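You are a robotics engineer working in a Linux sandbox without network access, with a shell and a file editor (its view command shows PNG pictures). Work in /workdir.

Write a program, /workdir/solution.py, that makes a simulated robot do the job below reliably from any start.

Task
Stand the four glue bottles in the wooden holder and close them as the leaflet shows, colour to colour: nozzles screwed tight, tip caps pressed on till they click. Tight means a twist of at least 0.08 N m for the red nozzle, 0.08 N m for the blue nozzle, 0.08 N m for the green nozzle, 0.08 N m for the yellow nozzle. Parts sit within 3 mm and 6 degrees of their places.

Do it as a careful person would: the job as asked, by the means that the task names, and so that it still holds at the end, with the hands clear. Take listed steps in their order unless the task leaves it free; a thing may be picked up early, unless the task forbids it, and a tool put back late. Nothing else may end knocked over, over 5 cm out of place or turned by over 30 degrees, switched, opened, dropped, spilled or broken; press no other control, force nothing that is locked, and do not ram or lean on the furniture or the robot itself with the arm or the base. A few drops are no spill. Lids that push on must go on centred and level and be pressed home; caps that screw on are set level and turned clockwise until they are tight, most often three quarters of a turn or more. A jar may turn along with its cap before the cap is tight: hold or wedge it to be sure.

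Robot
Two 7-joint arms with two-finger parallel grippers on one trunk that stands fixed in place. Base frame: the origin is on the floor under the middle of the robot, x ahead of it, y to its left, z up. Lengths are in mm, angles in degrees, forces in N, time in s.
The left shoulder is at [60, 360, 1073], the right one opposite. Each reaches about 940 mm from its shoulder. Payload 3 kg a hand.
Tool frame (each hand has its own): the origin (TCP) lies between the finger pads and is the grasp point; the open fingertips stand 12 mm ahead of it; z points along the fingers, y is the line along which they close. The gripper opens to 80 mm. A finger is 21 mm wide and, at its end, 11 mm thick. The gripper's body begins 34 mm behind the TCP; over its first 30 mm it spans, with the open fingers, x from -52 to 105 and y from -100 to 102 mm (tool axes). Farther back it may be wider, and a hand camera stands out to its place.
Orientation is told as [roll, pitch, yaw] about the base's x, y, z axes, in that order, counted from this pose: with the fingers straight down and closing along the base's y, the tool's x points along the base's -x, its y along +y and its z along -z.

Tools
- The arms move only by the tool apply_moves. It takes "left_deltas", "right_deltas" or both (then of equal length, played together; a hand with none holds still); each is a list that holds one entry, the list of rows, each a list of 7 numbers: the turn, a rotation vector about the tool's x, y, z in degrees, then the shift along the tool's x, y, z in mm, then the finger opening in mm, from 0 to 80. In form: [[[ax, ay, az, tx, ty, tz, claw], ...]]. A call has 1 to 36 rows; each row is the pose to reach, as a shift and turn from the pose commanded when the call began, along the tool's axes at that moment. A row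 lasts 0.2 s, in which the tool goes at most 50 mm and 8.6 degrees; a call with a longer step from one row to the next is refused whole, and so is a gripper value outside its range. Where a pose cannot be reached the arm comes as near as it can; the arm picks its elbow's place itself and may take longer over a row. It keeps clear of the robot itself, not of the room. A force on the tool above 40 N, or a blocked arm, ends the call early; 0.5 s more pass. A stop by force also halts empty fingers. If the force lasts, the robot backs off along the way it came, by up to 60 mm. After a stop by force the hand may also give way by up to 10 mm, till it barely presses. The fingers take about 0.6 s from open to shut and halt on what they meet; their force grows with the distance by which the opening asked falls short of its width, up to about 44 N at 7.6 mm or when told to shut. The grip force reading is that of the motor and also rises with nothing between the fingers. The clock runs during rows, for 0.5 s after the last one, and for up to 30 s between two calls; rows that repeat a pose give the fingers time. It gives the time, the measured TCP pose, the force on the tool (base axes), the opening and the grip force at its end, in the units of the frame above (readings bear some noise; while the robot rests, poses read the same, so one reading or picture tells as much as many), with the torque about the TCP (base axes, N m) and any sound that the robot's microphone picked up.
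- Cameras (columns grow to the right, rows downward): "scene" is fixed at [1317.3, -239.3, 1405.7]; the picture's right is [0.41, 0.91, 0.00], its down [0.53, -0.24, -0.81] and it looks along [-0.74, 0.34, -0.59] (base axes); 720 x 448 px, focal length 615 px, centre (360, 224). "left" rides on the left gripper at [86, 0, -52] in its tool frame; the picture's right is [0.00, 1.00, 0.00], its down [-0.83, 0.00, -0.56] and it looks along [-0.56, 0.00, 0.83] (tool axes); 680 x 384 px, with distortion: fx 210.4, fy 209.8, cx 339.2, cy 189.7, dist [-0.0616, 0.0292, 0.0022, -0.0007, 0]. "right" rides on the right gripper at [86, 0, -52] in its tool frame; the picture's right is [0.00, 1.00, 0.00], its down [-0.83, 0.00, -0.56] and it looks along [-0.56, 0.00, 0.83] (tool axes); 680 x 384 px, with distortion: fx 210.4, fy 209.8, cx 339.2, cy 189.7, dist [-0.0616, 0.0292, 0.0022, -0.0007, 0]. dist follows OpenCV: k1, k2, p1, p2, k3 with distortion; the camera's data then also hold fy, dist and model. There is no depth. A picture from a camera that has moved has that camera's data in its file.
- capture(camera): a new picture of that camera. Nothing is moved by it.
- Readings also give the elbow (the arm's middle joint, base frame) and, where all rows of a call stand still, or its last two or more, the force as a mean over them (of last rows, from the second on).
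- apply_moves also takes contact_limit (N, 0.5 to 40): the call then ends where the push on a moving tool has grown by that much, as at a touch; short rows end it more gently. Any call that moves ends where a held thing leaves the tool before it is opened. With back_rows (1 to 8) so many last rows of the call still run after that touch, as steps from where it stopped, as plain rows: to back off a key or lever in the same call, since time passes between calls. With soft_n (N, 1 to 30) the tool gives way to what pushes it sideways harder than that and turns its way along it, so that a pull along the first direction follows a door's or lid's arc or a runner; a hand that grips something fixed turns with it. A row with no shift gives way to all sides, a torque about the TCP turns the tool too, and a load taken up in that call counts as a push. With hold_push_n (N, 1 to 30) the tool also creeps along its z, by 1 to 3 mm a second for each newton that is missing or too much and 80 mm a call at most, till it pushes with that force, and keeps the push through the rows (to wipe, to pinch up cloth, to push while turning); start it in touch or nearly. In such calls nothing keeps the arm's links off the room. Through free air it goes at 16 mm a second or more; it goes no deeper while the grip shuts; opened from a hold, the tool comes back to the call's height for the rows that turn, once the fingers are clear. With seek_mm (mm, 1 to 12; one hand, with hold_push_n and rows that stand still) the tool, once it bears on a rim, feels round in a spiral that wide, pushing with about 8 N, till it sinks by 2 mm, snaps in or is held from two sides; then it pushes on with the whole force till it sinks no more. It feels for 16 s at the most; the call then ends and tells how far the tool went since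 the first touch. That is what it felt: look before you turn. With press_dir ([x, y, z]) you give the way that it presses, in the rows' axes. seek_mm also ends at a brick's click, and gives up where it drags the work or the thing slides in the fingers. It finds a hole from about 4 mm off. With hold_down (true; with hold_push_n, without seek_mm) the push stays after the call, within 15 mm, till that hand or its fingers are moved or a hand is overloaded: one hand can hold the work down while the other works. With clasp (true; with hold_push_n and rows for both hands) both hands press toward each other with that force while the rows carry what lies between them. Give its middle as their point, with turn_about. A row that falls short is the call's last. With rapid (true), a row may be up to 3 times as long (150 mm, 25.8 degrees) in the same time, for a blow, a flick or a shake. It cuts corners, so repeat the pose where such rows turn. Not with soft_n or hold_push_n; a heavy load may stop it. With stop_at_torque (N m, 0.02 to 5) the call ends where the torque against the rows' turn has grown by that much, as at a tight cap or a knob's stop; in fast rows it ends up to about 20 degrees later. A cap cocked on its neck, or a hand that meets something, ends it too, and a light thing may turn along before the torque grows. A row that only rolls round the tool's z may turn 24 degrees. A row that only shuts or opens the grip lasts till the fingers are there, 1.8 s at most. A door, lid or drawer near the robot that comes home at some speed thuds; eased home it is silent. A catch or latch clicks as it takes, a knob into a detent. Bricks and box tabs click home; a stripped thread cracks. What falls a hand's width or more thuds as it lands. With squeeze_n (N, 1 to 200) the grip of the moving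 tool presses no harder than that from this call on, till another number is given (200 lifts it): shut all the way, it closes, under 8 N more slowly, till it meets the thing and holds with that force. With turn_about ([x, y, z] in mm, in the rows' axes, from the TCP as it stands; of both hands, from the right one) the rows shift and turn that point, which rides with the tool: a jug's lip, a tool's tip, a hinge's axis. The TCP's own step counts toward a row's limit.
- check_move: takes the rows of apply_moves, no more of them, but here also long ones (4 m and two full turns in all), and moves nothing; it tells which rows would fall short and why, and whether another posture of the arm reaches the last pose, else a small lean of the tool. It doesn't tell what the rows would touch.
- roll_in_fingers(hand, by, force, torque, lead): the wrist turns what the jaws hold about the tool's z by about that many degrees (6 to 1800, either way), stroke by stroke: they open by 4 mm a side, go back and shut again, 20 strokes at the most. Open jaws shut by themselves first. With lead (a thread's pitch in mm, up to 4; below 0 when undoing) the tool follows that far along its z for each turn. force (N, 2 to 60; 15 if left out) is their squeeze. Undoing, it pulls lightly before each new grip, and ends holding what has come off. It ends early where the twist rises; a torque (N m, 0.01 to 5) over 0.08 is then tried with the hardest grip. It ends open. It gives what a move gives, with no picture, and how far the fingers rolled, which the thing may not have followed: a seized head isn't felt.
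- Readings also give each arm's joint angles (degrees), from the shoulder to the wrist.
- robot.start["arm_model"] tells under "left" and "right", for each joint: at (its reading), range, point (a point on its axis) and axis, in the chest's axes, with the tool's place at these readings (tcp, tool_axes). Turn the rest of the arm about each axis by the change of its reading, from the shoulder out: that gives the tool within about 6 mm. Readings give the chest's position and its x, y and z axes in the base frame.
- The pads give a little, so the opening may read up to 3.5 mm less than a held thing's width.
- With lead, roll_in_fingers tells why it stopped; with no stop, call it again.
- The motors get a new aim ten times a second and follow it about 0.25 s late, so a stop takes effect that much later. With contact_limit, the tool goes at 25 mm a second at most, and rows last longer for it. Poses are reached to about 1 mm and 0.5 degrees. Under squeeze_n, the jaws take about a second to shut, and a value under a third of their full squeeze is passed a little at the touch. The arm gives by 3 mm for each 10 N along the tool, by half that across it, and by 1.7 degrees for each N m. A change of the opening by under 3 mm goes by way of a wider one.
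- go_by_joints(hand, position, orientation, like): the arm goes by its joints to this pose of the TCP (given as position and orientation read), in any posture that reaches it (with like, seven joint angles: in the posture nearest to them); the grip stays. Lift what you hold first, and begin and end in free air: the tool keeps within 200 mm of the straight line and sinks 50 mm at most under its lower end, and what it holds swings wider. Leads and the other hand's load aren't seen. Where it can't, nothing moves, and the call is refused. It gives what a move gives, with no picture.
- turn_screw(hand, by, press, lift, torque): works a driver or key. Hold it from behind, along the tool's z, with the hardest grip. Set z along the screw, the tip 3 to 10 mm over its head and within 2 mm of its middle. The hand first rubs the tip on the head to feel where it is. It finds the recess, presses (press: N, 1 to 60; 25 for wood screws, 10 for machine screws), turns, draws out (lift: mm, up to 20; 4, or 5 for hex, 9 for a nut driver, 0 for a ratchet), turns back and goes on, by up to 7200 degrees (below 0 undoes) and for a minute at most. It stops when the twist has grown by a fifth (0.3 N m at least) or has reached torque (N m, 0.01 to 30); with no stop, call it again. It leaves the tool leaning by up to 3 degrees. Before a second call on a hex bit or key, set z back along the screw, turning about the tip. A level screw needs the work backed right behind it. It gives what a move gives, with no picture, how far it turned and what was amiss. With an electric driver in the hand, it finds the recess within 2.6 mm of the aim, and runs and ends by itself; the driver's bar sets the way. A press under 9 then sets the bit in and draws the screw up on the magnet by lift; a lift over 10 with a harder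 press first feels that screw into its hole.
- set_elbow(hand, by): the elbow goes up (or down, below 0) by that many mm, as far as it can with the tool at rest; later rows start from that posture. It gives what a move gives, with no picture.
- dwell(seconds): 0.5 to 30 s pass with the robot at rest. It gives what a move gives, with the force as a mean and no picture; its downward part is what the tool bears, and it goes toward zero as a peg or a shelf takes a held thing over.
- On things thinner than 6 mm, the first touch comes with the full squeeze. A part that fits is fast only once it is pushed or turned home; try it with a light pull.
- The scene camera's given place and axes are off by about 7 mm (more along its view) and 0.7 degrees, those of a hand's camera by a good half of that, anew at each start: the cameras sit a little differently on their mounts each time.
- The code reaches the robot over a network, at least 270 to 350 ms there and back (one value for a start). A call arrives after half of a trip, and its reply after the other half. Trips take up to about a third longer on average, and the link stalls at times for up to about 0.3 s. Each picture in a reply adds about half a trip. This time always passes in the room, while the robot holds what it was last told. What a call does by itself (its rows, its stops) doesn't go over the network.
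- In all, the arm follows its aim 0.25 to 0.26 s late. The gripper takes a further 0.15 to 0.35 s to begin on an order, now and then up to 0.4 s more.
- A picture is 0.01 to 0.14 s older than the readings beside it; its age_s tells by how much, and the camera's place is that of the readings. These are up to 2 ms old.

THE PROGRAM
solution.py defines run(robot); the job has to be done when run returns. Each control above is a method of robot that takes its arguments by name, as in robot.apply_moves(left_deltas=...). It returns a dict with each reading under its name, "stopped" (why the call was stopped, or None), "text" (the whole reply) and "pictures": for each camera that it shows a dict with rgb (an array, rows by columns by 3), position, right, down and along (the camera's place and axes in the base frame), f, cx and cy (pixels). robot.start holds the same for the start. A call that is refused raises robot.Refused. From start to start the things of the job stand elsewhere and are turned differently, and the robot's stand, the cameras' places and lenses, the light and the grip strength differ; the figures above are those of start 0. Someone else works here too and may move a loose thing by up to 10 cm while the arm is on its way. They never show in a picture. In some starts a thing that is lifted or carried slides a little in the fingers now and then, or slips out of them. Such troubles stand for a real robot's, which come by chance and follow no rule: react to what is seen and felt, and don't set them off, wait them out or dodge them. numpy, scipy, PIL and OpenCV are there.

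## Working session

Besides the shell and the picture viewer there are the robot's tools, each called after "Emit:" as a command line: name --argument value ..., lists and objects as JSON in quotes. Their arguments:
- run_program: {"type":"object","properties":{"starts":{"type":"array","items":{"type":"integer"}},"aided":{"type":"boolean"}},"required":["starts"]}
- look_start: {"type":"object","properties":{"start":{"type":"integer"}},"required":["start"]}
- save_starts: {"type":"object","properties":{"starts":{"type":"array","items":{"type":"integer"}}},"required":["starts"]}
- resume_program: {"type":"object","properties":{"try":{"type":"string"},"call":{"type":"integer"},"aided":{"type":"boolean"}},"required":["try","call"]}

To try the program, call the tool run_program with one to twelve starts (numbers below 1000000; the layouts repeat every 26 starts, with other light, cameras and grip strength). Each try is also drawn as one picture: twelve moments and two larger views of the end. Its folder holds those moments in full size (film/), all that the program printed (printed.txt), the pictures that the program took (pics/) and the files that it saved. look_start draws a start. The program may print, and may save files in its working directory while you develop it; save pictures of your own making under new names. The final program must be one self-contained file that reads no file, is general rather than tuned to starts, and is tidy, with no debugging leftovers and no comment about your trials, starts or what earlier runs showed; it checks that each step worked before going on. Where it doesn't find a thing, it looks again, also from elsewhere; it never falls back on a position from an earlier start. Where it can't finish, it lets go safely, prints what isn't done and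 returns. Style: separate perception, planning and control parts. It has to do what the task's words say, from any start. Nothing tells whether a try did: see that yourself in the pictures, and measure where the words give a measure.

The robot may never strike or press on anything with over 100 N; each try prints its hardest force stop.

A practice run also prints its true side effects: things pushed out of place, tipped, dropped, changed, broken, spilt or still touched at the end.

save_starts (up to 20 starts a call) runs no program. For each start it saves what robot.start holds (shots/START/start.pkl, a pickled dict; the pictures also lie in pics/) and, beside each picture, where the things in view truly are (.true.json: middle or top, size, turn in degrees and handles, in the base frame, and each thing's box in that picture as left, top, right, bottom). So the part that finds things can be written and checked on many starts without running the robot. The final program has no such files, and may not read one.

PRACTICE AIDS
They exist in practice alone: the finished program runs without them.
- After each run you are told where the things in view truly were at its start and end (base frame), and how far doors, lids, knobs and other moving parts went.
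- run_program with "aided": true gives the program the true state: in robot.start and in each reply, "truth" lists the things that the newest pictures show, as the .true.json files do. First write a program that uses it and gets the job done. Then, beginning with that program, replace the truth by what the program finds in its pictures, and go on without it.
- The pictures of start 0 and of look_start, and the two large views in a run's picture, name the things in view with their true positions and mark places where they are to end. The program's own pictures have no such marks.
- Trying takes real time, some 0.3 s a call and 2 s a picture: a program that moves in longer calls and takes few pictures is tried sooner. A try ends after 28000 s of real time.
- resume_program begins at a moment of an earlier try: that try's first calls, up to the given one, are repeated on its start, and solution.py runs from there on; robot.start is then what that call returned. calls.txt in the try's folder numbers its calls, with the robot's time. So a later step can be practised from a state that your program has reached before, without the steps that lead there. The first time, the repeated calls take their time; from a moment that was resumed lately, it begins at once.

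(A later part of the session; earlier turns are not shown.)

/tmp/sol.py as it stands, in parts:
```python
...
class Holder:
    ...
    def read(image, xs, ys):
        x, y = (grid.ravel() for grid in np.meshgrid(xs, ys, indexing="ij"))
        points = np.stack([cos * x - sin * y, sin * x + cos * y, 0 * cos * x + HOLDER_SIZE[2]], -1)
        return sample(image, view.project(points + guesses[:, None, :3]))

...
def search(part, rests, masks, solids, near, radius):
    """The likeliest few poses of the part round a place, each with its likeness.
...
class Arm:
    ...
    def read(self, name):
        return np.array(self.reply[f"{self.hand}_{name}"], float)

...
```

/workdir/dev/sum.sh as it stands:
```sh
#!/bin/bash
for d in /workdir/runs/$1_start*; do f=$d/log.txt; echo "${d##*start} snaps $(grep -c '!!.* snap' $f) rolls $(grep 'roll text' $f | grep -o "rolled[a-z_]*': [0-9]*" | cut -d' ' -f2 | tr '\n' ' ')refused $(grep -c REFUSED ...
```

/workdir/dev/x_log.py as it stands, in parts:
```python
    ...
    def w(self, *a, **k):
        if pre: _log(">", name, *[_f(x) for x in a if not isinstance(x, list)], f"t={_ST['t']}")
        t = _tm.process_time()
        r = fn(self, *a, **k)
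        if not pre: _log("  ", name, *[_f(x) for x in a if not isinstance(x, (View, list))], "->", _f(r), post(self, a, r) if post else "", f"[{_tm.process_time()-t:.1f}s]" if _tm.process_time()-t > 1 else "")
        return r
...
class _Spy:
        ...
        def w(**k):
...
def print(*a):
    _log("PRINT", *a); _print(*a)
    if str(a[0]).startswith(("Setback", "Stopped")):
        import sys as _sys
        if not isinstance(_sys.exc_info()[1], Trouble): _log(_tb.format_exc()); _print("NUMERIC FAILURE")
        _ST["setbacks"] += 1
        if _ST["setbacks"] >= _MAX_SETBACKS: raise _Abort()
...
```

Emit:
run_program --starts '[97,98,99,100,101,102,103,104,105,106]'

```text
start 97: the program ran to its end; ended at 873 s after 303 calls; force stops 0; side effects: none; picture: runs/040_start97/film.png
truly, at the start (base frame, mm): red-labelled glue bottle middle [620.0, 266.0, 793.0], turned 51.0 degrees; blue-labelled glue bottle middle [399.0, 288.0, 793.0], turned 72.0 degrees; green-labelled glue bottle middle [483.0, 70.0, 793.0], turned -164.0 degrees; yellow-labelled glue bottle middle [613.0, 349.0, 793.0], turned 64.0 degrees; red nozzle middle [689.0, 8.0, 757.0], turned -158.0 degrees; red tip cap middle [720.0, 74.0, 752.0], turned -50.0 degrees; blue nozzle middle [697.0, 222.0, 757.0], turned -51.0 degrees; blue tip cap middle [523.0, 284.0, 752.0], turned 10.0 degrees; green nozzle middle [388.0, 8.0, 757.0], turned 35.0 degrees; green tip cap middle [535.0, 9.0, 752.0], turned 85.0 degrees; yellow nozzle middle [336.0, 78.0, 757.0], turned -44.0 degrees; yellow tip cap middle [453.0, 246.0, 752.0], turned 59.0 degrees; glue bottle leaflet middle [526.0, 519.0, 873.0], turned -1.0 degrees; white pouch bundle middle [785.0, 45.0, 748.0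], turned 3.0 degrees; yellow pouch bundle middle [785.0, 180.0, 748.0], turned -4.0 degrees; pink pouch bundle middle [785.0, 315.0, 748.0], turned 2.0 degrees
truly, at the end (base frame, mm): red-labelled glue bottle middle [419.0, 160.0, 801.0], turned 90.0 degrees; blue-labelled glue bottle middle [482.0, 160.0, 801.0], turned 90.0 degrees; green-labelled glue bottle middle [547.0, 159.0, 801.0], turned -90.0 degrees; yellow-labelled glue bottle middle [611.0, 161.0, 801.0], turned 89.0 degrees; red nozzle middle [419.0, 160.0, 861.0], turned -158.0 degrees; red tip cap middle [419.0, 160.0, 871.0], turned -50.0 degrees; blue nozzle middle [482.0, 160.0, 861.0], turned -51.0 degrees; blue tip cap middle [482.0, 160.0, 871.0], turned 29.0 degrees; green nozzle middle [547.0, 159.0, 861.0], turned 20.0 degrees; green tip cap middle [547.0, 159.0, 871.0], turned 94.0 degrees; yellow nozzle middle [611.0, 161.0, 861.0], turned -118.0 degrees; yellow tip cap middle [611.0, 161.0, 871.0], turned 72.0 degrees
All four bottles stand closed in the holder.

start 98: the program ran to its end; ended at 835 s after 313 calls; force stops 0; side effects: none; picture: runs/040_start98/film.png
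truly, at the start (base frame, mm): red-labelled glue bottle middle [547.0, -90.0, 793.0], turned 43.0 degrees; blue-labelled glue bottle middle [379.0, -56.0, 793.0], turned 157.0 degrees; green-labelled glue bottle middle [592.0, 162.0, 793.0], turned -178.0 degrees; yellow-labelled glue bottle middle [337.0, 186.0, 793.0], turned 26.0 degrees; red nozzle middle [267.0, 122.0, 757.0], turned -82.0 degrees; red tip cap middle [662.0, -47.0, 752.0], turned 107.0 degrees; blue nozzle middle [496.0, 210.0, 757.0], turned -94.0 degrees; blue tip cap middle [644.0, -107.0, 752.0], turned 135.0 degrees; green nozzle middle [309.0, -66.0, 757.0], turned 175.0 degrees; green tip cap middle [659.0, 213.0, 752.0], turned 143.0 degrees; yellow nozzle middle [612.0, -24.0, 757.0], turned -129.0 degrees; yellow tip cap middle [487.0, -20.0, 752.0], turned -122.0 degrees; glue bottle leaflet middle [465.0, 404.0, 873.0], turned 0.0 degrees; white pouch bundle middle [735.0, -55.0, 748.0], turned 3.0 degrees; yellow pouch bundle middle [735.0, 80.0, 748.0], turned -4.0 degrees; pink pouch bundle middle [735.0, 215.0, 748.0], turned 2.0 degrees
truly, at the end (base frame, mm): red-labelled glue bottle middle [370.0, 60.0, 801.0], turned 90.0 degrees; blue-labelled glue bottle middle [433.0, 60.0, 801.0], turned 91.0 degrees; green-labelled glue bottle middle [498.0, 59.0, 801.0], turned -90.0 degrees; yellow-labelled glue bottle middle [561.0, 60.0, 801.0], turned 91.0 degrees; red nozzle middle [370.0, 60.0, 861.0], turned -97.0 degrees; red tip cap middle [370.0, 60.0, 871.0], turned 108.0 degrees; blue nozzle middle [433.0, 60.0, 861.0], turned -93.0 degrees; blue tip cap middle [433.0, 60.0, 871.0], turned 123.0 degrees; green nozzle middle [498.0, 59.0, 861.0], turned 174.0 degrees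; green tip cap middle [498.0, 59.0, 871.0], turned 143.0 degrees; yellow nozzle middle [561.0, 60.0, 861.0], turned -142.0 degrees; yellow tip cap middle [561.0, 60.0, 871.0], turned -137.0 degrees
All four bottles stand closed in the holder.

start 99: the program ran to its end; ended at 944 s after 347 calls; force stops 0; side effects: none; picture: runs/040_start99/film.png
truly, at the start (base frame, mm): red-labelled glue bottle middle [799.0, 2.0, 793.0], turned 81.0 degrees; blue-labelled glue bottle middle [468.0, -67.0, 793.0], turned 169.0 degrees; green-labelled glue bottle middle [858.0, -66.0, 793.0], turned 166.0 degrees; yellow-labelled glue bottle middle [576.0, -103.0, 793.0], turned 26.0 degrees; red nozzle middle [684.0, 43.0, 757.0], turned 120.0 degrees; red tip cap middle [549.0, -58.0, 752.0], turned 85.0 degrees; blue nozzle middle [571.0, 91.0, 757.0], turned 50.0 degrees; blue tip cap middle [775.0, -83.0, 752.0], turned -56.0 degrees; green nozzle middle [489.0, -159.0, 757.0], turned -22.0 degrees; green tip cap middle [734.0, -27.0, 752.0], turned -148.0 degrees; yellow nozzle middle [643.0, 162.0, 757.0], turned -86.0 degrees; yellow tip cap middle [584.0, -254.0, 752.0], turned 130.0 degrees; white pouch bundle middle [764.0, -346.0, 748.0], turned -42.0 degrees; glue bottle leaflet middle [883.0, 148.0, 873.0], turned -49.0 degrees; yellow pouch bundle middle [859.0, -251.0, 748.0], turned -49.0 degrees
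truly, at the end (base frame, mm): red-labelled glue bottle middle [586.0, -7.0, 801.0], turned 45.0 degrees; blue-labelled glue bottle middle [631.0, -52.0, 801.0], turned -134.0 degrees; green-labelled glue bottle middle [676.0, -97.0, 801.0], turned 46.0 degrees; yellow-labelled glue bottle middle [721.0, -142.0, 801.0], turned 44.0 degrees; red nozzle middle [586.0, -7.0, 861.0], turned 105.0 degrees; red tip cap middle [586.0, -7.0, 871.0], turned 85.0 degrees; blue nozzle middle [631.0, -52.0, 861.0], turned 52.0 degrees; blue tip cap middle [631.0, -52.0, 871.0], turned -11.0 degrees; green nozzle middle [676.0, -97.0, 861.0], turned -8.0 degrees; green tip cap middle [676.0, -97.0, 871.0], turned -154.0 degrees; yellow nozzle middle [721.0, -142.0, 861.0], turned -83.0 degrees; yellow tip cap middle [721.0, -142.0, 871.0], turned 144.0 degrees
All four bottles stand closed in the holder.

start 100: the program ran to its end; ended at 896 s after 334 calls; force stops 0; side effects: none; picture: runs/040_start100/film.png
truly, at the start (base frame, mm): red-labelled glue bottle middle [411.0, 219.0, 793.0], turned -2.0 degrees; blue-labelled glue bottle middle [542.0, 11.0, 793.0], turned -25.0 degrees; green-labelled glue bottle middle [681.0, 316.0, 793.0], turned 49.0 degrees; yellow-labelled glue bottle middle [764.0, 300.0, 793.0], turned -84.0 degrees; red nozzle middle [592.0, 269.0, 757.0], turned 94.0 degrees; red tip cap middle [483.0, 62.0, 752.0], turned -3.0 degrees; blue nozzle middle [624.0, -35.0, 757.0], turned -106.0 degrees; blue tip cap middle [505.0, 305.0, 752.0], turned -153.0 degrees; green nozzle middle [633.0, 90.0, 757.0], turned -31.0 degrees; green tip cap middle [716.0, 12.0, 752.0], turned 91.0 degrees; yellow nozzle middle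 [490.0, 242.0, 757.0], turned 7.0 degrees; yellow tip cap middle [622.0, 34.0, 752.0], turned -19.0 degrees; glue bottle leaflet middle [589.0, 492.0, 873.0], turned -2.0 degrees; white pouch bundle middle [835.0, 45.0, 748.0], turned 3.0 degrees; pink pouch bundle middle [835.0, 315.0, 748.0], turned 2.0 degrees
truly, at the end (base frame, mm): red-labelled glue bottle middle [469.0, 160.0, 801.0], turned -89.0 degrees; blue-labelled glue bottle middle [533.0, 160.0, 801.0], turned -89.0 degrees; green-labelled glue bottle middle [597.0, 160.0, 801.0], turned 91.0 degrees; yellow-labelled glue bottle middle [661.0, 160.0, 801.0], turned -89.0 degrees; red nozzle middle [469.0, 160.0, 861.0], turned 95.0 degrees; red tip cap middle [469.0, 160.0, 871.0], turned -2.0 degrees; blue nozzle middle [533.0, 160.0, 861.0], turned -119.0 degrees; blue tip cap middle [533.0, 160.0, 871.0], turned -152.0 degrees; green nozzle middle [597.0, 160.0, 861.0], turned -1.0 degrees; green tip cap middle [597.0, 160.0, 871.0], turned 88.0 degrees; yellow nozzle middle [661.0, 160.0, 861.0], turned 99.0 degrees; yellow tip cap middle [661.0, 160.0, 871.0], turned -34.0 degrees
All four bottles stand closed in the holder.

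start 101: the program ran to its end; ended at 912 s after 357 calls; force stops 0; side effects: none; picture: runs/040_start101/film.png
truly, at the start (base frame, mm): red-labelled glue bottle middle [599.0, 249.0, 793.0], turned -99.0 degrees; blue-labelled glue bottle middle [392.0, 186.0, 793.0], turned -103.0 degrees; green-labelled glue bottle middle [645.0, 131.0, 793.0], turned 27.0 degrees; yellow-labelled glue bottle middle [283.0, 142.0, 793.0], turned 40.0 degrees; red nozzle middle [370.0, 16.0, 757.0], turned -62.0 degrees; red tip cap middle [475.0, 25.0, 752.0], turned -22.0 degrees; blue nozzle middle [661.0, -31.0, 757.0], turned -121.0 degrees; blue tip cap middle [354.0, 245.0, 752.0], turned -141.0 degrees; green nozzle middle [499.0, 194.0, 757.0], turned -112.0 degrees; green tip cap middle [554.0, 211.0, 752.0], turned -165.0 degrees; yellow nozzle middle [579.0, 12.0, 757.0], turned 87.0 degrees; yellow tip cap middle [323.0, 0.0, 752.0], turned -22.0 degrees; glue bottle leaflet middle [462.0, 457.0, 873.0], turned -3.0 degrees; white pouch bundle middle [735.0, -5.0, 748.0], turned 3.0 degrees; pink pouch bundle middle [735.0, 265.0, 748.0], turned 2.0 degrees; yellow pouch bundle middle [735.0, 130.0, 748.0], turned -4.0 degrees
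truly, at the end (base frame, mm): red-labelled glue bottle middle [370.0, 110.0, 801.0], turned -89.0 degrees; blue-labelled glue bottle middle [433.0, 109.0, 801.0], turned -89.0 degrees; green-labelled glue bottle middle [497.0, 111.0, 801.0], turned 91.0 degrees; yellow-labelled glue bottle middle [560.0, 110.0, 801.0], turned 90.0 degrees; red nozzle middle [370.0, 110.0, 861.0], turned -47.0 degrees; red tip cap middle [370.0, 110.0, 871.0], turned -6.0 degrees; blue nozzle middle [433.0, 109.0, 861.0], turned -120.0 degrees; blue tip cap middle [433.0, 109.0, 871.0], turned -156.0 degrees; green nozzle middle [497.0, 111.0, 861.0], turned -126.0 degrees; green tip cap middle [497.0, 111.0, 871.0], turned -159.0 degrees; yellow nozzle middle [560.0, 110.0, 861.0], turned 72.0 degrees; yellow tip cap middle [560.0, 110.0, 871.0], turned -36.0 degrees
Setback: the blue bottle has slid out of its grasp.
All four bottles stand closed in the holder.

start 102: the program ran to its end; ended at 1003 s after 371 calls; force stops 0; side effects: none; picture: runs/040_start102/film.png
truly, at the start (base frame, mm): red-labelled glue bottle middle [554.0, 231.0, 793.0], turned -97.0 degrees; blue-labelled glue bottle middle [462.0, 256.0, 793.0], turned 170.0 degrees; green-labelled glue bottle middle [657.0, 238.0, 793.0], turned 57.0 degrees; yellow-labelled glue bottle middle [794.0, -25.0, 793.0], turned 48.0 degrees; red nozzle middle [635.0, 5.0, 757.0], turned -18.0 degrees; red tip cap middle [823.0, 79.0, 752.0], turned -160.0 degrees; blue nozzle middle [778.0, 276.0, 757.0], turned 146.0 degrees; blue tip cap middle [736.0, 26.0, 752.0], turned -78.0 degrees; green nozzle middle [487.0, 201.0, 757.0], turned -56.0 degrees; green tip cap middle [687.0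, 175.0, 752.0], turned -123.0 degrees; yellow nozzle middle [431.0, -9.0, 757.0], turned -130.0 degrees; yellow tip cap middle [545.0, -36.0, 752.0], turned -94.0 degrees; glue bottle leaflet middle [627.0, 451.0, 873.0], turned -3.0 degrees
truly, at the end (base frame, mm): red-labelled glue bottle middle [519.0, 110.0, 801.0], turned -89.0 degrees; blue-labelled glue bottle middle [583.0, 111.0, 801.0], turned 90.0 degrees; green-labelled glue bottle middle [647.0, 111.0, 801.0], turned 91.0 degrees; yellow-labelled glue bottle middle [711.0, 110.0, 801.0], turned 90.0 degrees; red nozzle middle [519.0, 110.0, 861.0], turned -13.0 degrees; red tip cap middle [519.0, 110.0, 871.0], turned -127.0 degrees; blue nozzle middle [583.0, 111.0, 861.0], turned 104.0 degrees; blue tip cap middle [583.0, 111.0, 871.0], turned 22.0 degrees; green nozzle middle [647.0, 111.0, 861.0], turned 21.0 degrees; green tip cap middle [647.0, 111.0, 871.0], turned -120.0 degrees; yellow nozzle middle [711.0, 110.0, 861.0], turned 20.0 degrees; yellow tip cap middle [711.0, 110.0, 871.0], turned -80.0 degrees
Setback: the right hand did not arrive (stopped in row 7 (right hand): the held thing left the tool; the commanded pose is now the measured one).
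All four bottles stand closed in the holder.

start 103: the program ran to its end; ended at 824 s after 304 calls; force stops 0; side effects: none; picture: runs/040_start103/film.png
truly, at the start (base frame, mm): red-labelled glue bottle middle [546.0, -96.0, 793.0], turned 128.0 degrees; blue-labelled glue bottle middle [528.0, 270.0, 793.0], turned -92.0 degrees; green-labelled glue bottle middle [682.0, 186.0, 793.0], turned 28.0 degrees; yellow-labelled glue bottle middle [451.0, 190.0, 793.0], turned -20.0 degrees; red nozzle middle [791.0, 22.0, 757.0], turned 71.0 degrees; red tip cap middle [745.0, 138.0, 752.0], turned 9.0 degrees; blue nozzle middle [594.0, 238.0, 757.0], turned -87.0 degrees; blue tip cap middle [600.0, -97.0, 752.0], turned 89.0 degrees; green nozzle middle [598.0, -7.0, 757.0], turned 52.0 degrees; green tip cap middle [666.0, -72.0, 752.0], turned -126.0 degrees; yellow nozzle middle [426.0, 57.0, 757.0], turned -139.0 degrees; yellow tip cap middle [731.0, -79.0, 752.0], turned 53.0 degrees; glue bottle leaflet middle [655.0, 428.0, 873.0], turned 1.0 degrees
truly, at the end (base frame, mm): red-labelled glue bottle middle [519.0, 60.0, 801.0], turned 91.0 degrees; blue-labelled glue bottle middle [583.0, 60.0, 801.0], turned -89.0 degrees; green-labelled glue bottle middle [647.0, 60.0, 801.0], turned 91.0 degrees; yellow-labelled glue bottle middle [711.0, 60.0, 801.0], turned -90.0 degrees; red nozzle middle [519.0, 60.0, 861.0], turned 116.0 degrees; red tip cap middle [519.0, 60.0, 871.0], turned -4.0 degrees; blue nozzle middle [583.0, 60.0, 861.0], turned -86.0 degrees; blue tip cap middle [583.0, 60.0, 871.0], turned 89.0 degrees; green nozzle middle [647.0, 60.0, 861.0], turned 81.0 degrees; green tip cap middle [647.0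, 60.0, 871.0], turned -111.0 degrees; yellow nozzle middle [711.0, 60.0, 861.0], turned -123.0 degrees; yellow tip cap middle [711.0, 60.0, 871.0], turned 68.0 degrees
All four bottles stand closed in the holder.

start 104: the program ran to its end; ended at 1103 s after 413 calls; force stops 0; side effects: none; picture: runs/040_start104/film.png
truly, at the start (base frame, mm): red-labelled glue bottle middle [848.0, -36.0, 793.0], turned -161.0 degrees; blue-labelled glue bottle middle [694.0, 163.0, 793.0], turned -19.0 degrees; green-labelled glue bottle middle [818.0, 171.0, 793.0], turned -178.0 degrees; yellow-labelled glue bottle middle [544.0, 186.0, 793.0], turned -48.0 degrees; red nozzle middle [790.0, 268.0, 757.0], turned 127.0 degrees; red tip cap middle [607.0, -49.0, 752.0], turned 136.0 degrees; blue nozzle middle [507.0, -16.0, 757.0], turned 128.0 degrees; blue tip cap middle [877.0, 101.0, 752.0], turned 20.0 degrees; green nozzle middle [653.0, -45.0, 757.0], turned 170.0 degrees; green tip cap middle [473.0, 55.0, 752.0], turned -75.0 degrees; yellow nozzle middle [676.0, -94.0, 757.0], turned -76.0 degrees; yellow tip cap middle [535.0, -73.0, 752.0], turned -58.0 degrees; glue bottle leaflet middle [752.0, 416.0, 873.0], turned -2.0 degrees
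truly, at the end (base frame, mm): red-labelled glue bottle middle [569.0, 60.0, 801.0], turned -89.0 degrees; blue-labelled glue bottle middle [633.0, 60.0, 801.0], turned -89.0 degrees; green-labelled glue bottle middle [697.0, 60.0, 801.0], turned 91.0 degrees; yellow-labelled glue bottle middle [761.0, 61.0, 801.0], turned -89.0 degrees; red nozzle middle [569.0, 60.0, 861.0], turned 82.0 degrees; red tip cap middle [569.0, 60.0, 871.0], turned 136.0 degrees; blue nozzle middle [633.0, 60.0, 861.0], turned 111.0 degrees; blue tip cap middle [633.0, 60.0, 871.0], turned -110.0 degrees; green nozzle middle [697.0, 60.0, 861.0], turned 171.0 degrees; green tip cap middle [697.0, 60.0, 871.0], turned -70.0 degrees; yellow nozzle middle [761.0, 61.0, 861.0], turned -64.0 degrees; yellow tip cap middle [761.0, 61.0, 871.0], turned -68.0 degrees
Setback: the blue bottle has slid out of its grasp.
Setback: the blue bottle has slid out of its grasp.
All four bottles stand closed in the holder.

start 105: the program ran to its end; ended at 1571 s after 667 calls; force stops 0; side effects: refill blue on the floor; picture: runs/040_start105/film.png
truly, at the start (base frame, mm): red-labelled glue bottle middle [687.0, 166.0, 793.0], turned -135.0 degrees; blue-labelled glue bottle middle [594.0, 179.0, 793.0], turned -99.0 degrees; green-labelled glue bottle middle [835.0, -46.0, 793.0], turned -116.0 degrees; yellow-labelled glue bottle middle [727.0, 101.0, 793.0], turned -127.0 degrees; red nozzle middle [494.0, 9.0, 757.0], turned 152.0 degrees; red tip cap middle [485.0, -58.0, 752.0], turned 172.0 degrees; blue nozzle middle [711.0, -211.0, 757.0], turned 1.0 degrees; blue tip cap middle [580.0, -72.0, 752.0], turned 122.0 degrees; green nozzle middle [637.0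, 226.0, 757.0], turned 128.0 degrees; green tip cap middle [625.0, -134.0, 752.0], turned 170.0 degrees; yellow nozzle middle [777.0, 14.0, 757.0], turned 84.0 degrees; yellow tip cap middle [562.0, -162.0, 752.0], turned -50.0 degrees; white pouch bundle middle [764.0, -276.0, 748.0], turned -42.0 degrees; glue bottle leaflet middle [943.0, 231.0, 873.0], turned -44.0 degrees
truly, at the end (base frame, mm): red-labelled glue bottle middle [586.0, 64.0, 801.0], turned -135.0 degrees; blue-labelled glue bottle middle [145.0, 221.0, 15.0], turned -120.0 degrees; green-labelled glue bottle middle [676.0, -27.0, 801.0], turned -134.0 degrees; yellow-labelled glue bottle middle [721.0, -72.0, 801.0], turned -134.0 degrees; red nozzle middle [586.0, 64.0, 861.0], turned 170.0 degrees; red tip cap middle [586.0, 64.0, 871.0], turned 156.0 degrees; blue nozzle middle [711.0, -211.0, 757.0], turned 1.0 degrees; blue tip cap middle [580.0, -72.0, 752.0], turned 122.0 degrees; green nozzle middle [676.0, -27.0, 861.0], turned 129.0 degrees; green tip cap middle [676.0, -27.0, 871.0], turned 156.0 degrees; yellow nozzle middle [721.0, -72.0, 861.0], turned 116.0 degrees; yellow tip cap middle [721.0, -72.0, 871.0], turned 128.0 degrees
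Setback: the left hand did not arrive (stopped in row 6 (left hand): the held thing left the tool; the commanded pose is now the measured one).
Setback: the blue bottle is nowhere to be seen.
Setback: the blue bottle is nowhere to be seen.
Setback: the blue bottle is nowhere to be seen.
Setback: the left hand did not arrive (stopped (left hand): the held thing left the tool; the commanded pose is now the measured one).
Not done: blue bottle, blue nozzle, blue tip cap.

start 106: the program ran to its end; ended at 869 s after 336 calls; force stops 0; side effects: none; picture: runs/040_start106/film.png
truly, at the start (base frame, mm): red-labelled glue bottle middle [738.0, 18.0, 793.0], turned -38.0 degrees; blue-labelled glue bottle middle [630.0, 45.0, 793.0], turned -47.0 degrees; green-labelled glue bottle middle [636.0, -275.0, 793.0], turned -176.0 degrees; yellow-labelled glue bottle middle [571.0, 112.0, 793.0], turned -164.0 degrees; red nozzle middle [784.0, -120.0, 757.0], turned -179.0 degrees; red tip cap middle [692.0, -6.0, 752.0], turned 9.0 degrees; blue nozzle middle [491.0, -131.0, 757.0], turned -124.0 degrees; blue tip cap middle [503.0, -220.0, 752.0], turned -162.0 degrees; green nozzle middle [401.0, -115.0, 757.0], turned -39.0 degrees; green tip cap middle [493.0, 84.0, 752.0], turned 21.0 degrees; yellow nozzle middle [424.0, -162.0, 757.0], turned -26.0 degrees; yellow tip cap middle [574.0, -240.0, 752.0], turned -107.0 degrees; glue bottle leaflet middle [841.0, 164.0, 873.0], turned -50.0 degrees; white pouch bundle middle [693.0, -346.0, 748.0], turned -42.0 degrees; yellow pouch bundle middle [788.0, -251.0, 748.0], turned -49.0 degrees
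truly, at the end (base frame, mm): red-labelled glue bottle middle [515.0, -6.0, 801.0], turned -135.0 degrees; blue-labelled glue bottle middle [561.0, -51.0, 801.0], turned 46.0 degrees; green-labelled glue bottle middle [606.0, -96.0, 801.0], turned -136.0 degrees; yellow-labelled glue bottle middle [652.0, -142.0, 801.0], turned -135.0 degrees; red nozzle middle [515.0, -6.0, 861.0], turned 176.0 degrees; red tip cap middle [515.0, -6.0, 871.0], turned -6.0 degrees; blue nozzle middle [561.0, -51.0, 861.0], turned -137.0 degrees; blue tip cap middle [561.0, -51.0, 871.0], turned -156.0 degrees; green nozzle middle [606.0, -96.0, 861.0], turned -24.0 degrees; green tip cap middle [606.0, -96.0, 871.0], turned 21.0 degrees; yellow nozzle middle [652.0, -142.0, 861.0], turned -26.0 degrees; yellow tip cap middle [652.0, -142.0, 871.0], turned -92.0 degrees
All four bottles stand closed in the holder.
```

```bash
cd /workdir && dev/sum.sh 040; for s in 101 102 104 105; do echo == $s; grep -n "PRINT\|!! [ag]\| > \(seek\|drag\|move_aside\|put_down\|lower_to\)\|dragging" runs/040_start$s/log.txt | grep -v snap | cut -c1-170; done; grep -n -B12 -A6 "held thing left" runs/040_start105/log.txt | cut -c1-190 | grep -v refit
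```

```text
100 snaps 4 rolls 726 731 711 722 refused 0 pressabove 0 finds 13 aside 0 seeks 0 thud 0 crack 0 other 0
101 snaps 4 rolls 672 673 731 731 refused 0 pressabove 0 finds 12 aside 0 seeks 1 thud 0 crack 0 other 0
102 snaps 4 rolls 721 672 711 721 refused 0 pressabove 0 finds 12 aside 0 seeks 1 thud 0 crack 0 other 1
103 snaps 4 rolls 672 673 711 736 refused 0 pressabove 0 finds 12 aside 0 seeks 0 thud 0 crack 0 other 0
104 snaps 4 rolls 731 714 736 736 refused 0 pressabove 0 finds 12 aside 1 seeks 2 thud 0 crack 0 other 0
105 snaps 3 rolls 721 711 704 refused 0 pressabove 0 finds 12 aside 0 seeks 4 thud 2 crack 0 other 1
106 snaps 4 rolls 731 721 711 711 refused 0 pressabove 0 finds 13 aside 0 seeks 0 thud 0 crack 0 other 0
97 snaps 4 rolls 721 726 731 711 refused 0 pressabove 0 finds 13 aside 0 seeks 0 thud 0 crack 0 other 0
98 snaps 4 rolls 672 672 731 721 refused 0 pressabove 0 finds 12 aside 0 seeks 0 thud 0 crack 0 other 0
99 snaps 4 rolls 714 715 704 726 refused 0 pressabove 0 finds 12 aside 1 seeks 0 thud 0 crack 0 other 0
== 101
76:#58 PRINT Setback: the blue bottle has slid out of its grasp.
78:#60 > put_down t=139.9
79:#60 > lower_to_table t=139.9
82:#67 > seek blue bottle t=165.7
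389:#357 PRINT All four bottles stand closed in the holder.
== 102
288:#260    !! apply_moves t 764.8 None stopped in row 7 (right hand): the held thing left the tool; the commanded pose is now the measured one
289:#260 PRINT Setback: the right hand did not arrive (stopped in row 7 (right hand): the held thing left the tool; the commanded pose is now the measured one).
292:#263 > seek blue tip cap t=769.6
320:#286 > put_down t=836.4
416:#371 PRINT All four bottles stand closed in the holder.
== 104
67:#49 > move_aside blue tip cap t=121.7
75:#57 > put_down t=150.4
117:#109 PRINT Setback: the blue bottle has slid out of its grasp.
119:#111 > put_down t=253.7
120:#111 > lower_to_table t=253.7
123:#117 > seek blue bottle t=276.3
166:#158 PRINT Setback: the blue bottle has slid out of its grasp.
168:#160 > put_down t=365.3
169:#160 > lower_to_table t=365.3
172:#166 > seek blue bottle t=388.1
441:#413 PRINT All four bottles stand closed in the holder.
== 105
77:#57    !! apply_moves t 140.8 thud stopped in row 6 (left hand): the held thing left the tool; the commanded pose is now the measured one
78:#57 PRINT Setback: the left hand did not arrive (stopped in row 6 (left hand): the held thing left the tool; the commanded pose is now the measured one).
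81:#60 > seek blue bottle t=145.8
208:#174 PRINT Setback: the blue bottle is nowhere to be seen.
210:#176 > seek blue bottle t=395.7
337:#291 PRINT Setback: the blue bottle is nowhere to be seen.
396:#359 > seek blue bottle t=767.6
536:#475 PRINT Setback: the blue bottle is nowhere to be seen.
685:#618    !! apply_moves t 1462.2 thud None
686:#619    !! go_by_joints t 1463.3 None stopped (left hand): the held thing left the tool; the commanded pose is now the measured one
687:#619 PRINT Setback: the left hand did not arrive (stopped (left hand): the held thing left the tool; the commanded pose is now the measured one).
690:#622 > seek yellow tip cap t=1468.0
749:#667 PRINT Not done: blue bottle, blue nozzle, blue tip cap.
65-#48    look left [586.1  65.1 879.5] q [  26.   24.    3.  116.   -2.   40. -104.]
67-#48    is_seated red bottle -> True  
68-#48 > assemble blue bottle t=121.8
69-#52    look left [594.4 179.6 870.1] q [ 18.  20.   0. 124.  -0.  36. -79.]
71-#52 > grip left blue bottle GH[594.2 179.4 826. ]y262t0.0w30 t=129.1
72-#53    settle H[594.2 179.4 863. ]y262t0.0 1.20 -> None | [594.5 179.4 862.7] F[-1.  -0.1  0.6] op45.1 gf0.1   
73-#54    lower 826.0 3.0 5.0 -> False | [594.5 179.9 825.9] F[0.3 0.7 0.5] op45.1 gf0.0   
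74-#55    jaws 0.00 -> None | [594.4 180.1 825.5] F[0.  0.2 0.6] op29.4 gf23.1   
75-#56    took blue bottle M 1.7 left GH[594.1 179.  826. ]y262t0.0w30 seat F[631.3  19.2 748. ]y45l0.0
76-#56 > set_on t=138.1
77:#57    !! apply_moves t 140.8 thud stopped in row 6 (left hand): the held thing left the tool; the commanded pose is now the measured one
78:#57 PRINT Setback: the left hand did not arrive (stopped in row 6 (left hand): the held thing left the tool; the commanded pose is now the measured one).
79-#57 > recover t=140.8
80-#59    jaws 45.0 -> None | [593.6 178.7 985. ] F[ 0.4  0.  -0.5] op44.8 gf0.0   
81-#60 > seek blue bottle t=145.8
82-#63    look left [522.9 202.1 939.8] q [ 19.   3.   0. 135.   0.  47.   0.]
83-#67    look left [667.  166.5 929.6] q [  18.   22.    0.  111.   -1.   42. -170.]
84-#70    look left [611.1 251.4 949.6] q [ 15.  11.  -3. 124.  -6.  45. -87.]
--
675-#609    is_seated green tip cap -> True  
676-#609 > assemble yellow tip cap t=1441.8
677-#613    look left [ 562.3 -162.5  801. ] q [46. 51.  0. 81. -0. 48. 61.]
679-#613 > grip left yellow tip cap GH[ 561.8 -161.9  756. ]y15t0.0w16 t=1451.3
680-#614    settle H[ 561.8 -161.9  793. ]y15t0.0 1.20 -> None | [ 562.3 -162.3  793.2] F[-0.1 -0.6 -0.3] op32.2 gf0.1   
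681-#615    lower 756.0 3.0 5.0 -> False | [ 562.1 -161.9  757.2] F[ 0.9 -0.8  0.1] op32.2 gf0.1   
682-#616    jaws 0.00 -> None | [ 562.1 -161.9  757.3] F[-0.6  0.3 -0.2] op15.7 gf22.7   
683-#617    took yellow tip cap M 0.8 left GH[ 562.1 -161.9  756. ]y15t0.0w16 seat F[722.  -71.3 860.1]y45l0.0
684-#617 > set_on t=1459.8
685-#618    !! apply_moves t 1462.2 thud None
686:#619    !! go_by_joints t 1463.3 None stopped (left hand): the held thing left the tool; the commanded pose is now the measured one
687:#619 PRINT Setback: the left hand did not arrive (stopped (left hand): the held thing left the tool; the commanded pose is now the measured one).
688-#619 > recover t=1463.3
689-#621    jaws 32.0 -> None | [ 561.5 -160.9  945.8] F[-0.2 -0.6  0.3] op32.1 gf0.1   
690-#622 > seek yellow tip cap t=1468.0
691-#626    look right [ 490.8 -188.6  939.7] q [ 18.  -0.   4. 139.   0.  46.  -0.]
692-#630    look right [ 634.7 -146.1  929.9] q [  19.   19.    1.  117.   -2.   39. -170.]
693-#633    look right [ 583.2 -232.8  950.1] q [ 16.   8.  -2. 128.  -7.  44. -87.]
```

View /workdir/runs/040_start105/film.png

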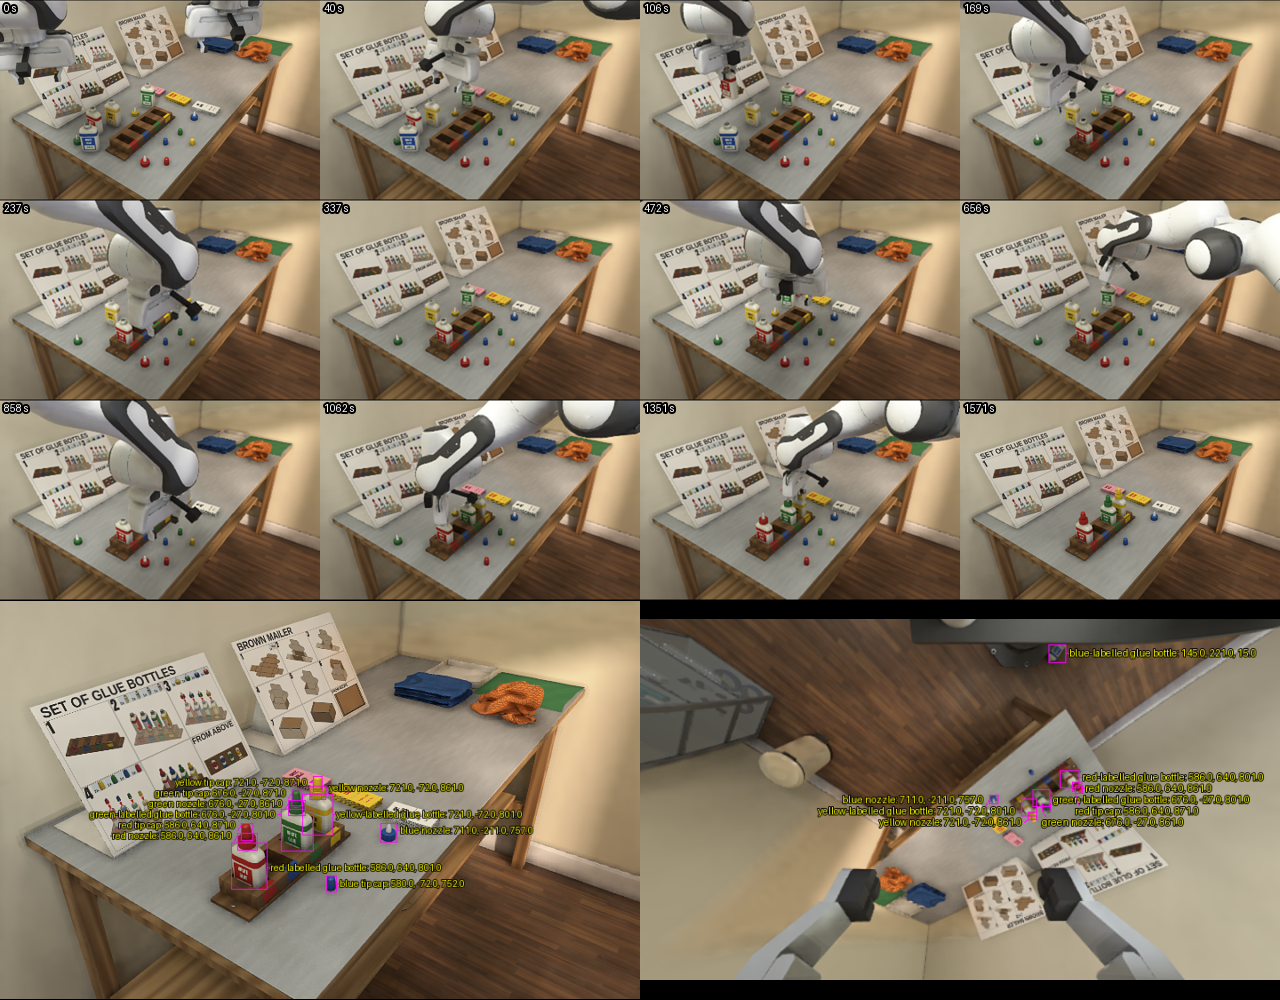

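```bash
cd /workdir && cat > /tmp/sl.py <<'EOF'
import glob,re,numpy as np,collections
D=collections.defaultdict(list)
for f in sorted(glob.glob('/workdir/runs/0[234][0-9]_start*/log.txt')):
    run=f.split('/')[3]
    if run[:3] not in ('025','027','032','034','036','037','040'): continue
    L=open(f).read().split('\n'); first=False; ev=[]
    for l in L:
        m=re.search(r' took (\w+) (bottle|nozzle|tip cap) M \S+ \w+ GH\S*.*t(-?[\d.]+)w(\d+)',l)
        if m: first=True; cur=m.groups()
        m=re.search(r'in_hand \w+ (bottle|nozzle|tip cap) F\[([^\]]*)\]\S+ -> F\[([^\]]*)\]',l)
        if m and first:
            first=False; d=np.linalg.norm(np.array(m.group(3).split(),float))-np.linalg.norm(np.array(m.group(2).split(),float))
            D[m.group(1)].append(d)
            if abs(d)>2.5: ev.append(f"{m.group(1)} w{cur[3]} {d:.1f}")
        if 'PRINT Setback' in l and ('slid' in l or 'left the tool' in l or 'properly' in l): ev.append(('NECK ' if 'slid' in l else 'OUT ' if 'left the' in l else 'ODD ')+cur[1]+' w'+cur[3]+' t'+cur[2])
    gf=[float(x) for x in re.findall(r'jaws 0.00 .* gf([\d.]+)',open(f).read())]
    if ev: print(run,'gf',max(gf),ev)
for k,v in D.items(): print(k,len(v),np.histogram(v,[-20,-4,-2,-1,0,1,2,3,4,6,8,12,30])[0])
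EOF
python3 /tmp/sl.py
```

```text
Traceback (most recent call last):
  File "/tmp/sl.py", line 15, in <module>
    if 'PRINT Setback' in l and ('slid' in l or 'left the tool' in l or 'properly' in l): ev.append(('NECK ' if 'slid' in l else 'OUT ' if 'left the' in l else 'ODD ')+cur[1]+' w'+cur[3]+' t'+cur[2])
                                                                                                                                                                        ^^^
NameError: name 'cur' is not defined. Did you mean: 'chr'?
```

```bash
cd /workdir; ls; wc -l src/*; cat dev/build.sh
```

```text
dev
pics
runs
shots
solution.py
src
start0
   176 src/a_base.py
   136 src/b_view.py
   118 src/c_edges.py
   132 src/d_holder.py
   151 src/e_shapes.py
    79 src/f_search.py
   266 src/g_room.py
   118 src/h_kin.py
   384 src/i_plan.py
    94 src/j_agenda.py
   149 src/k_arm.py
   441 src/m_skills.py
    35 src/z_job.py
  2279 total
#!/bin/bash
cd /workdir; cat src/*.py "$@" > solution.py; python3 -c "import ast;ast.parse(open('/workdir/solution.py').read())"
```

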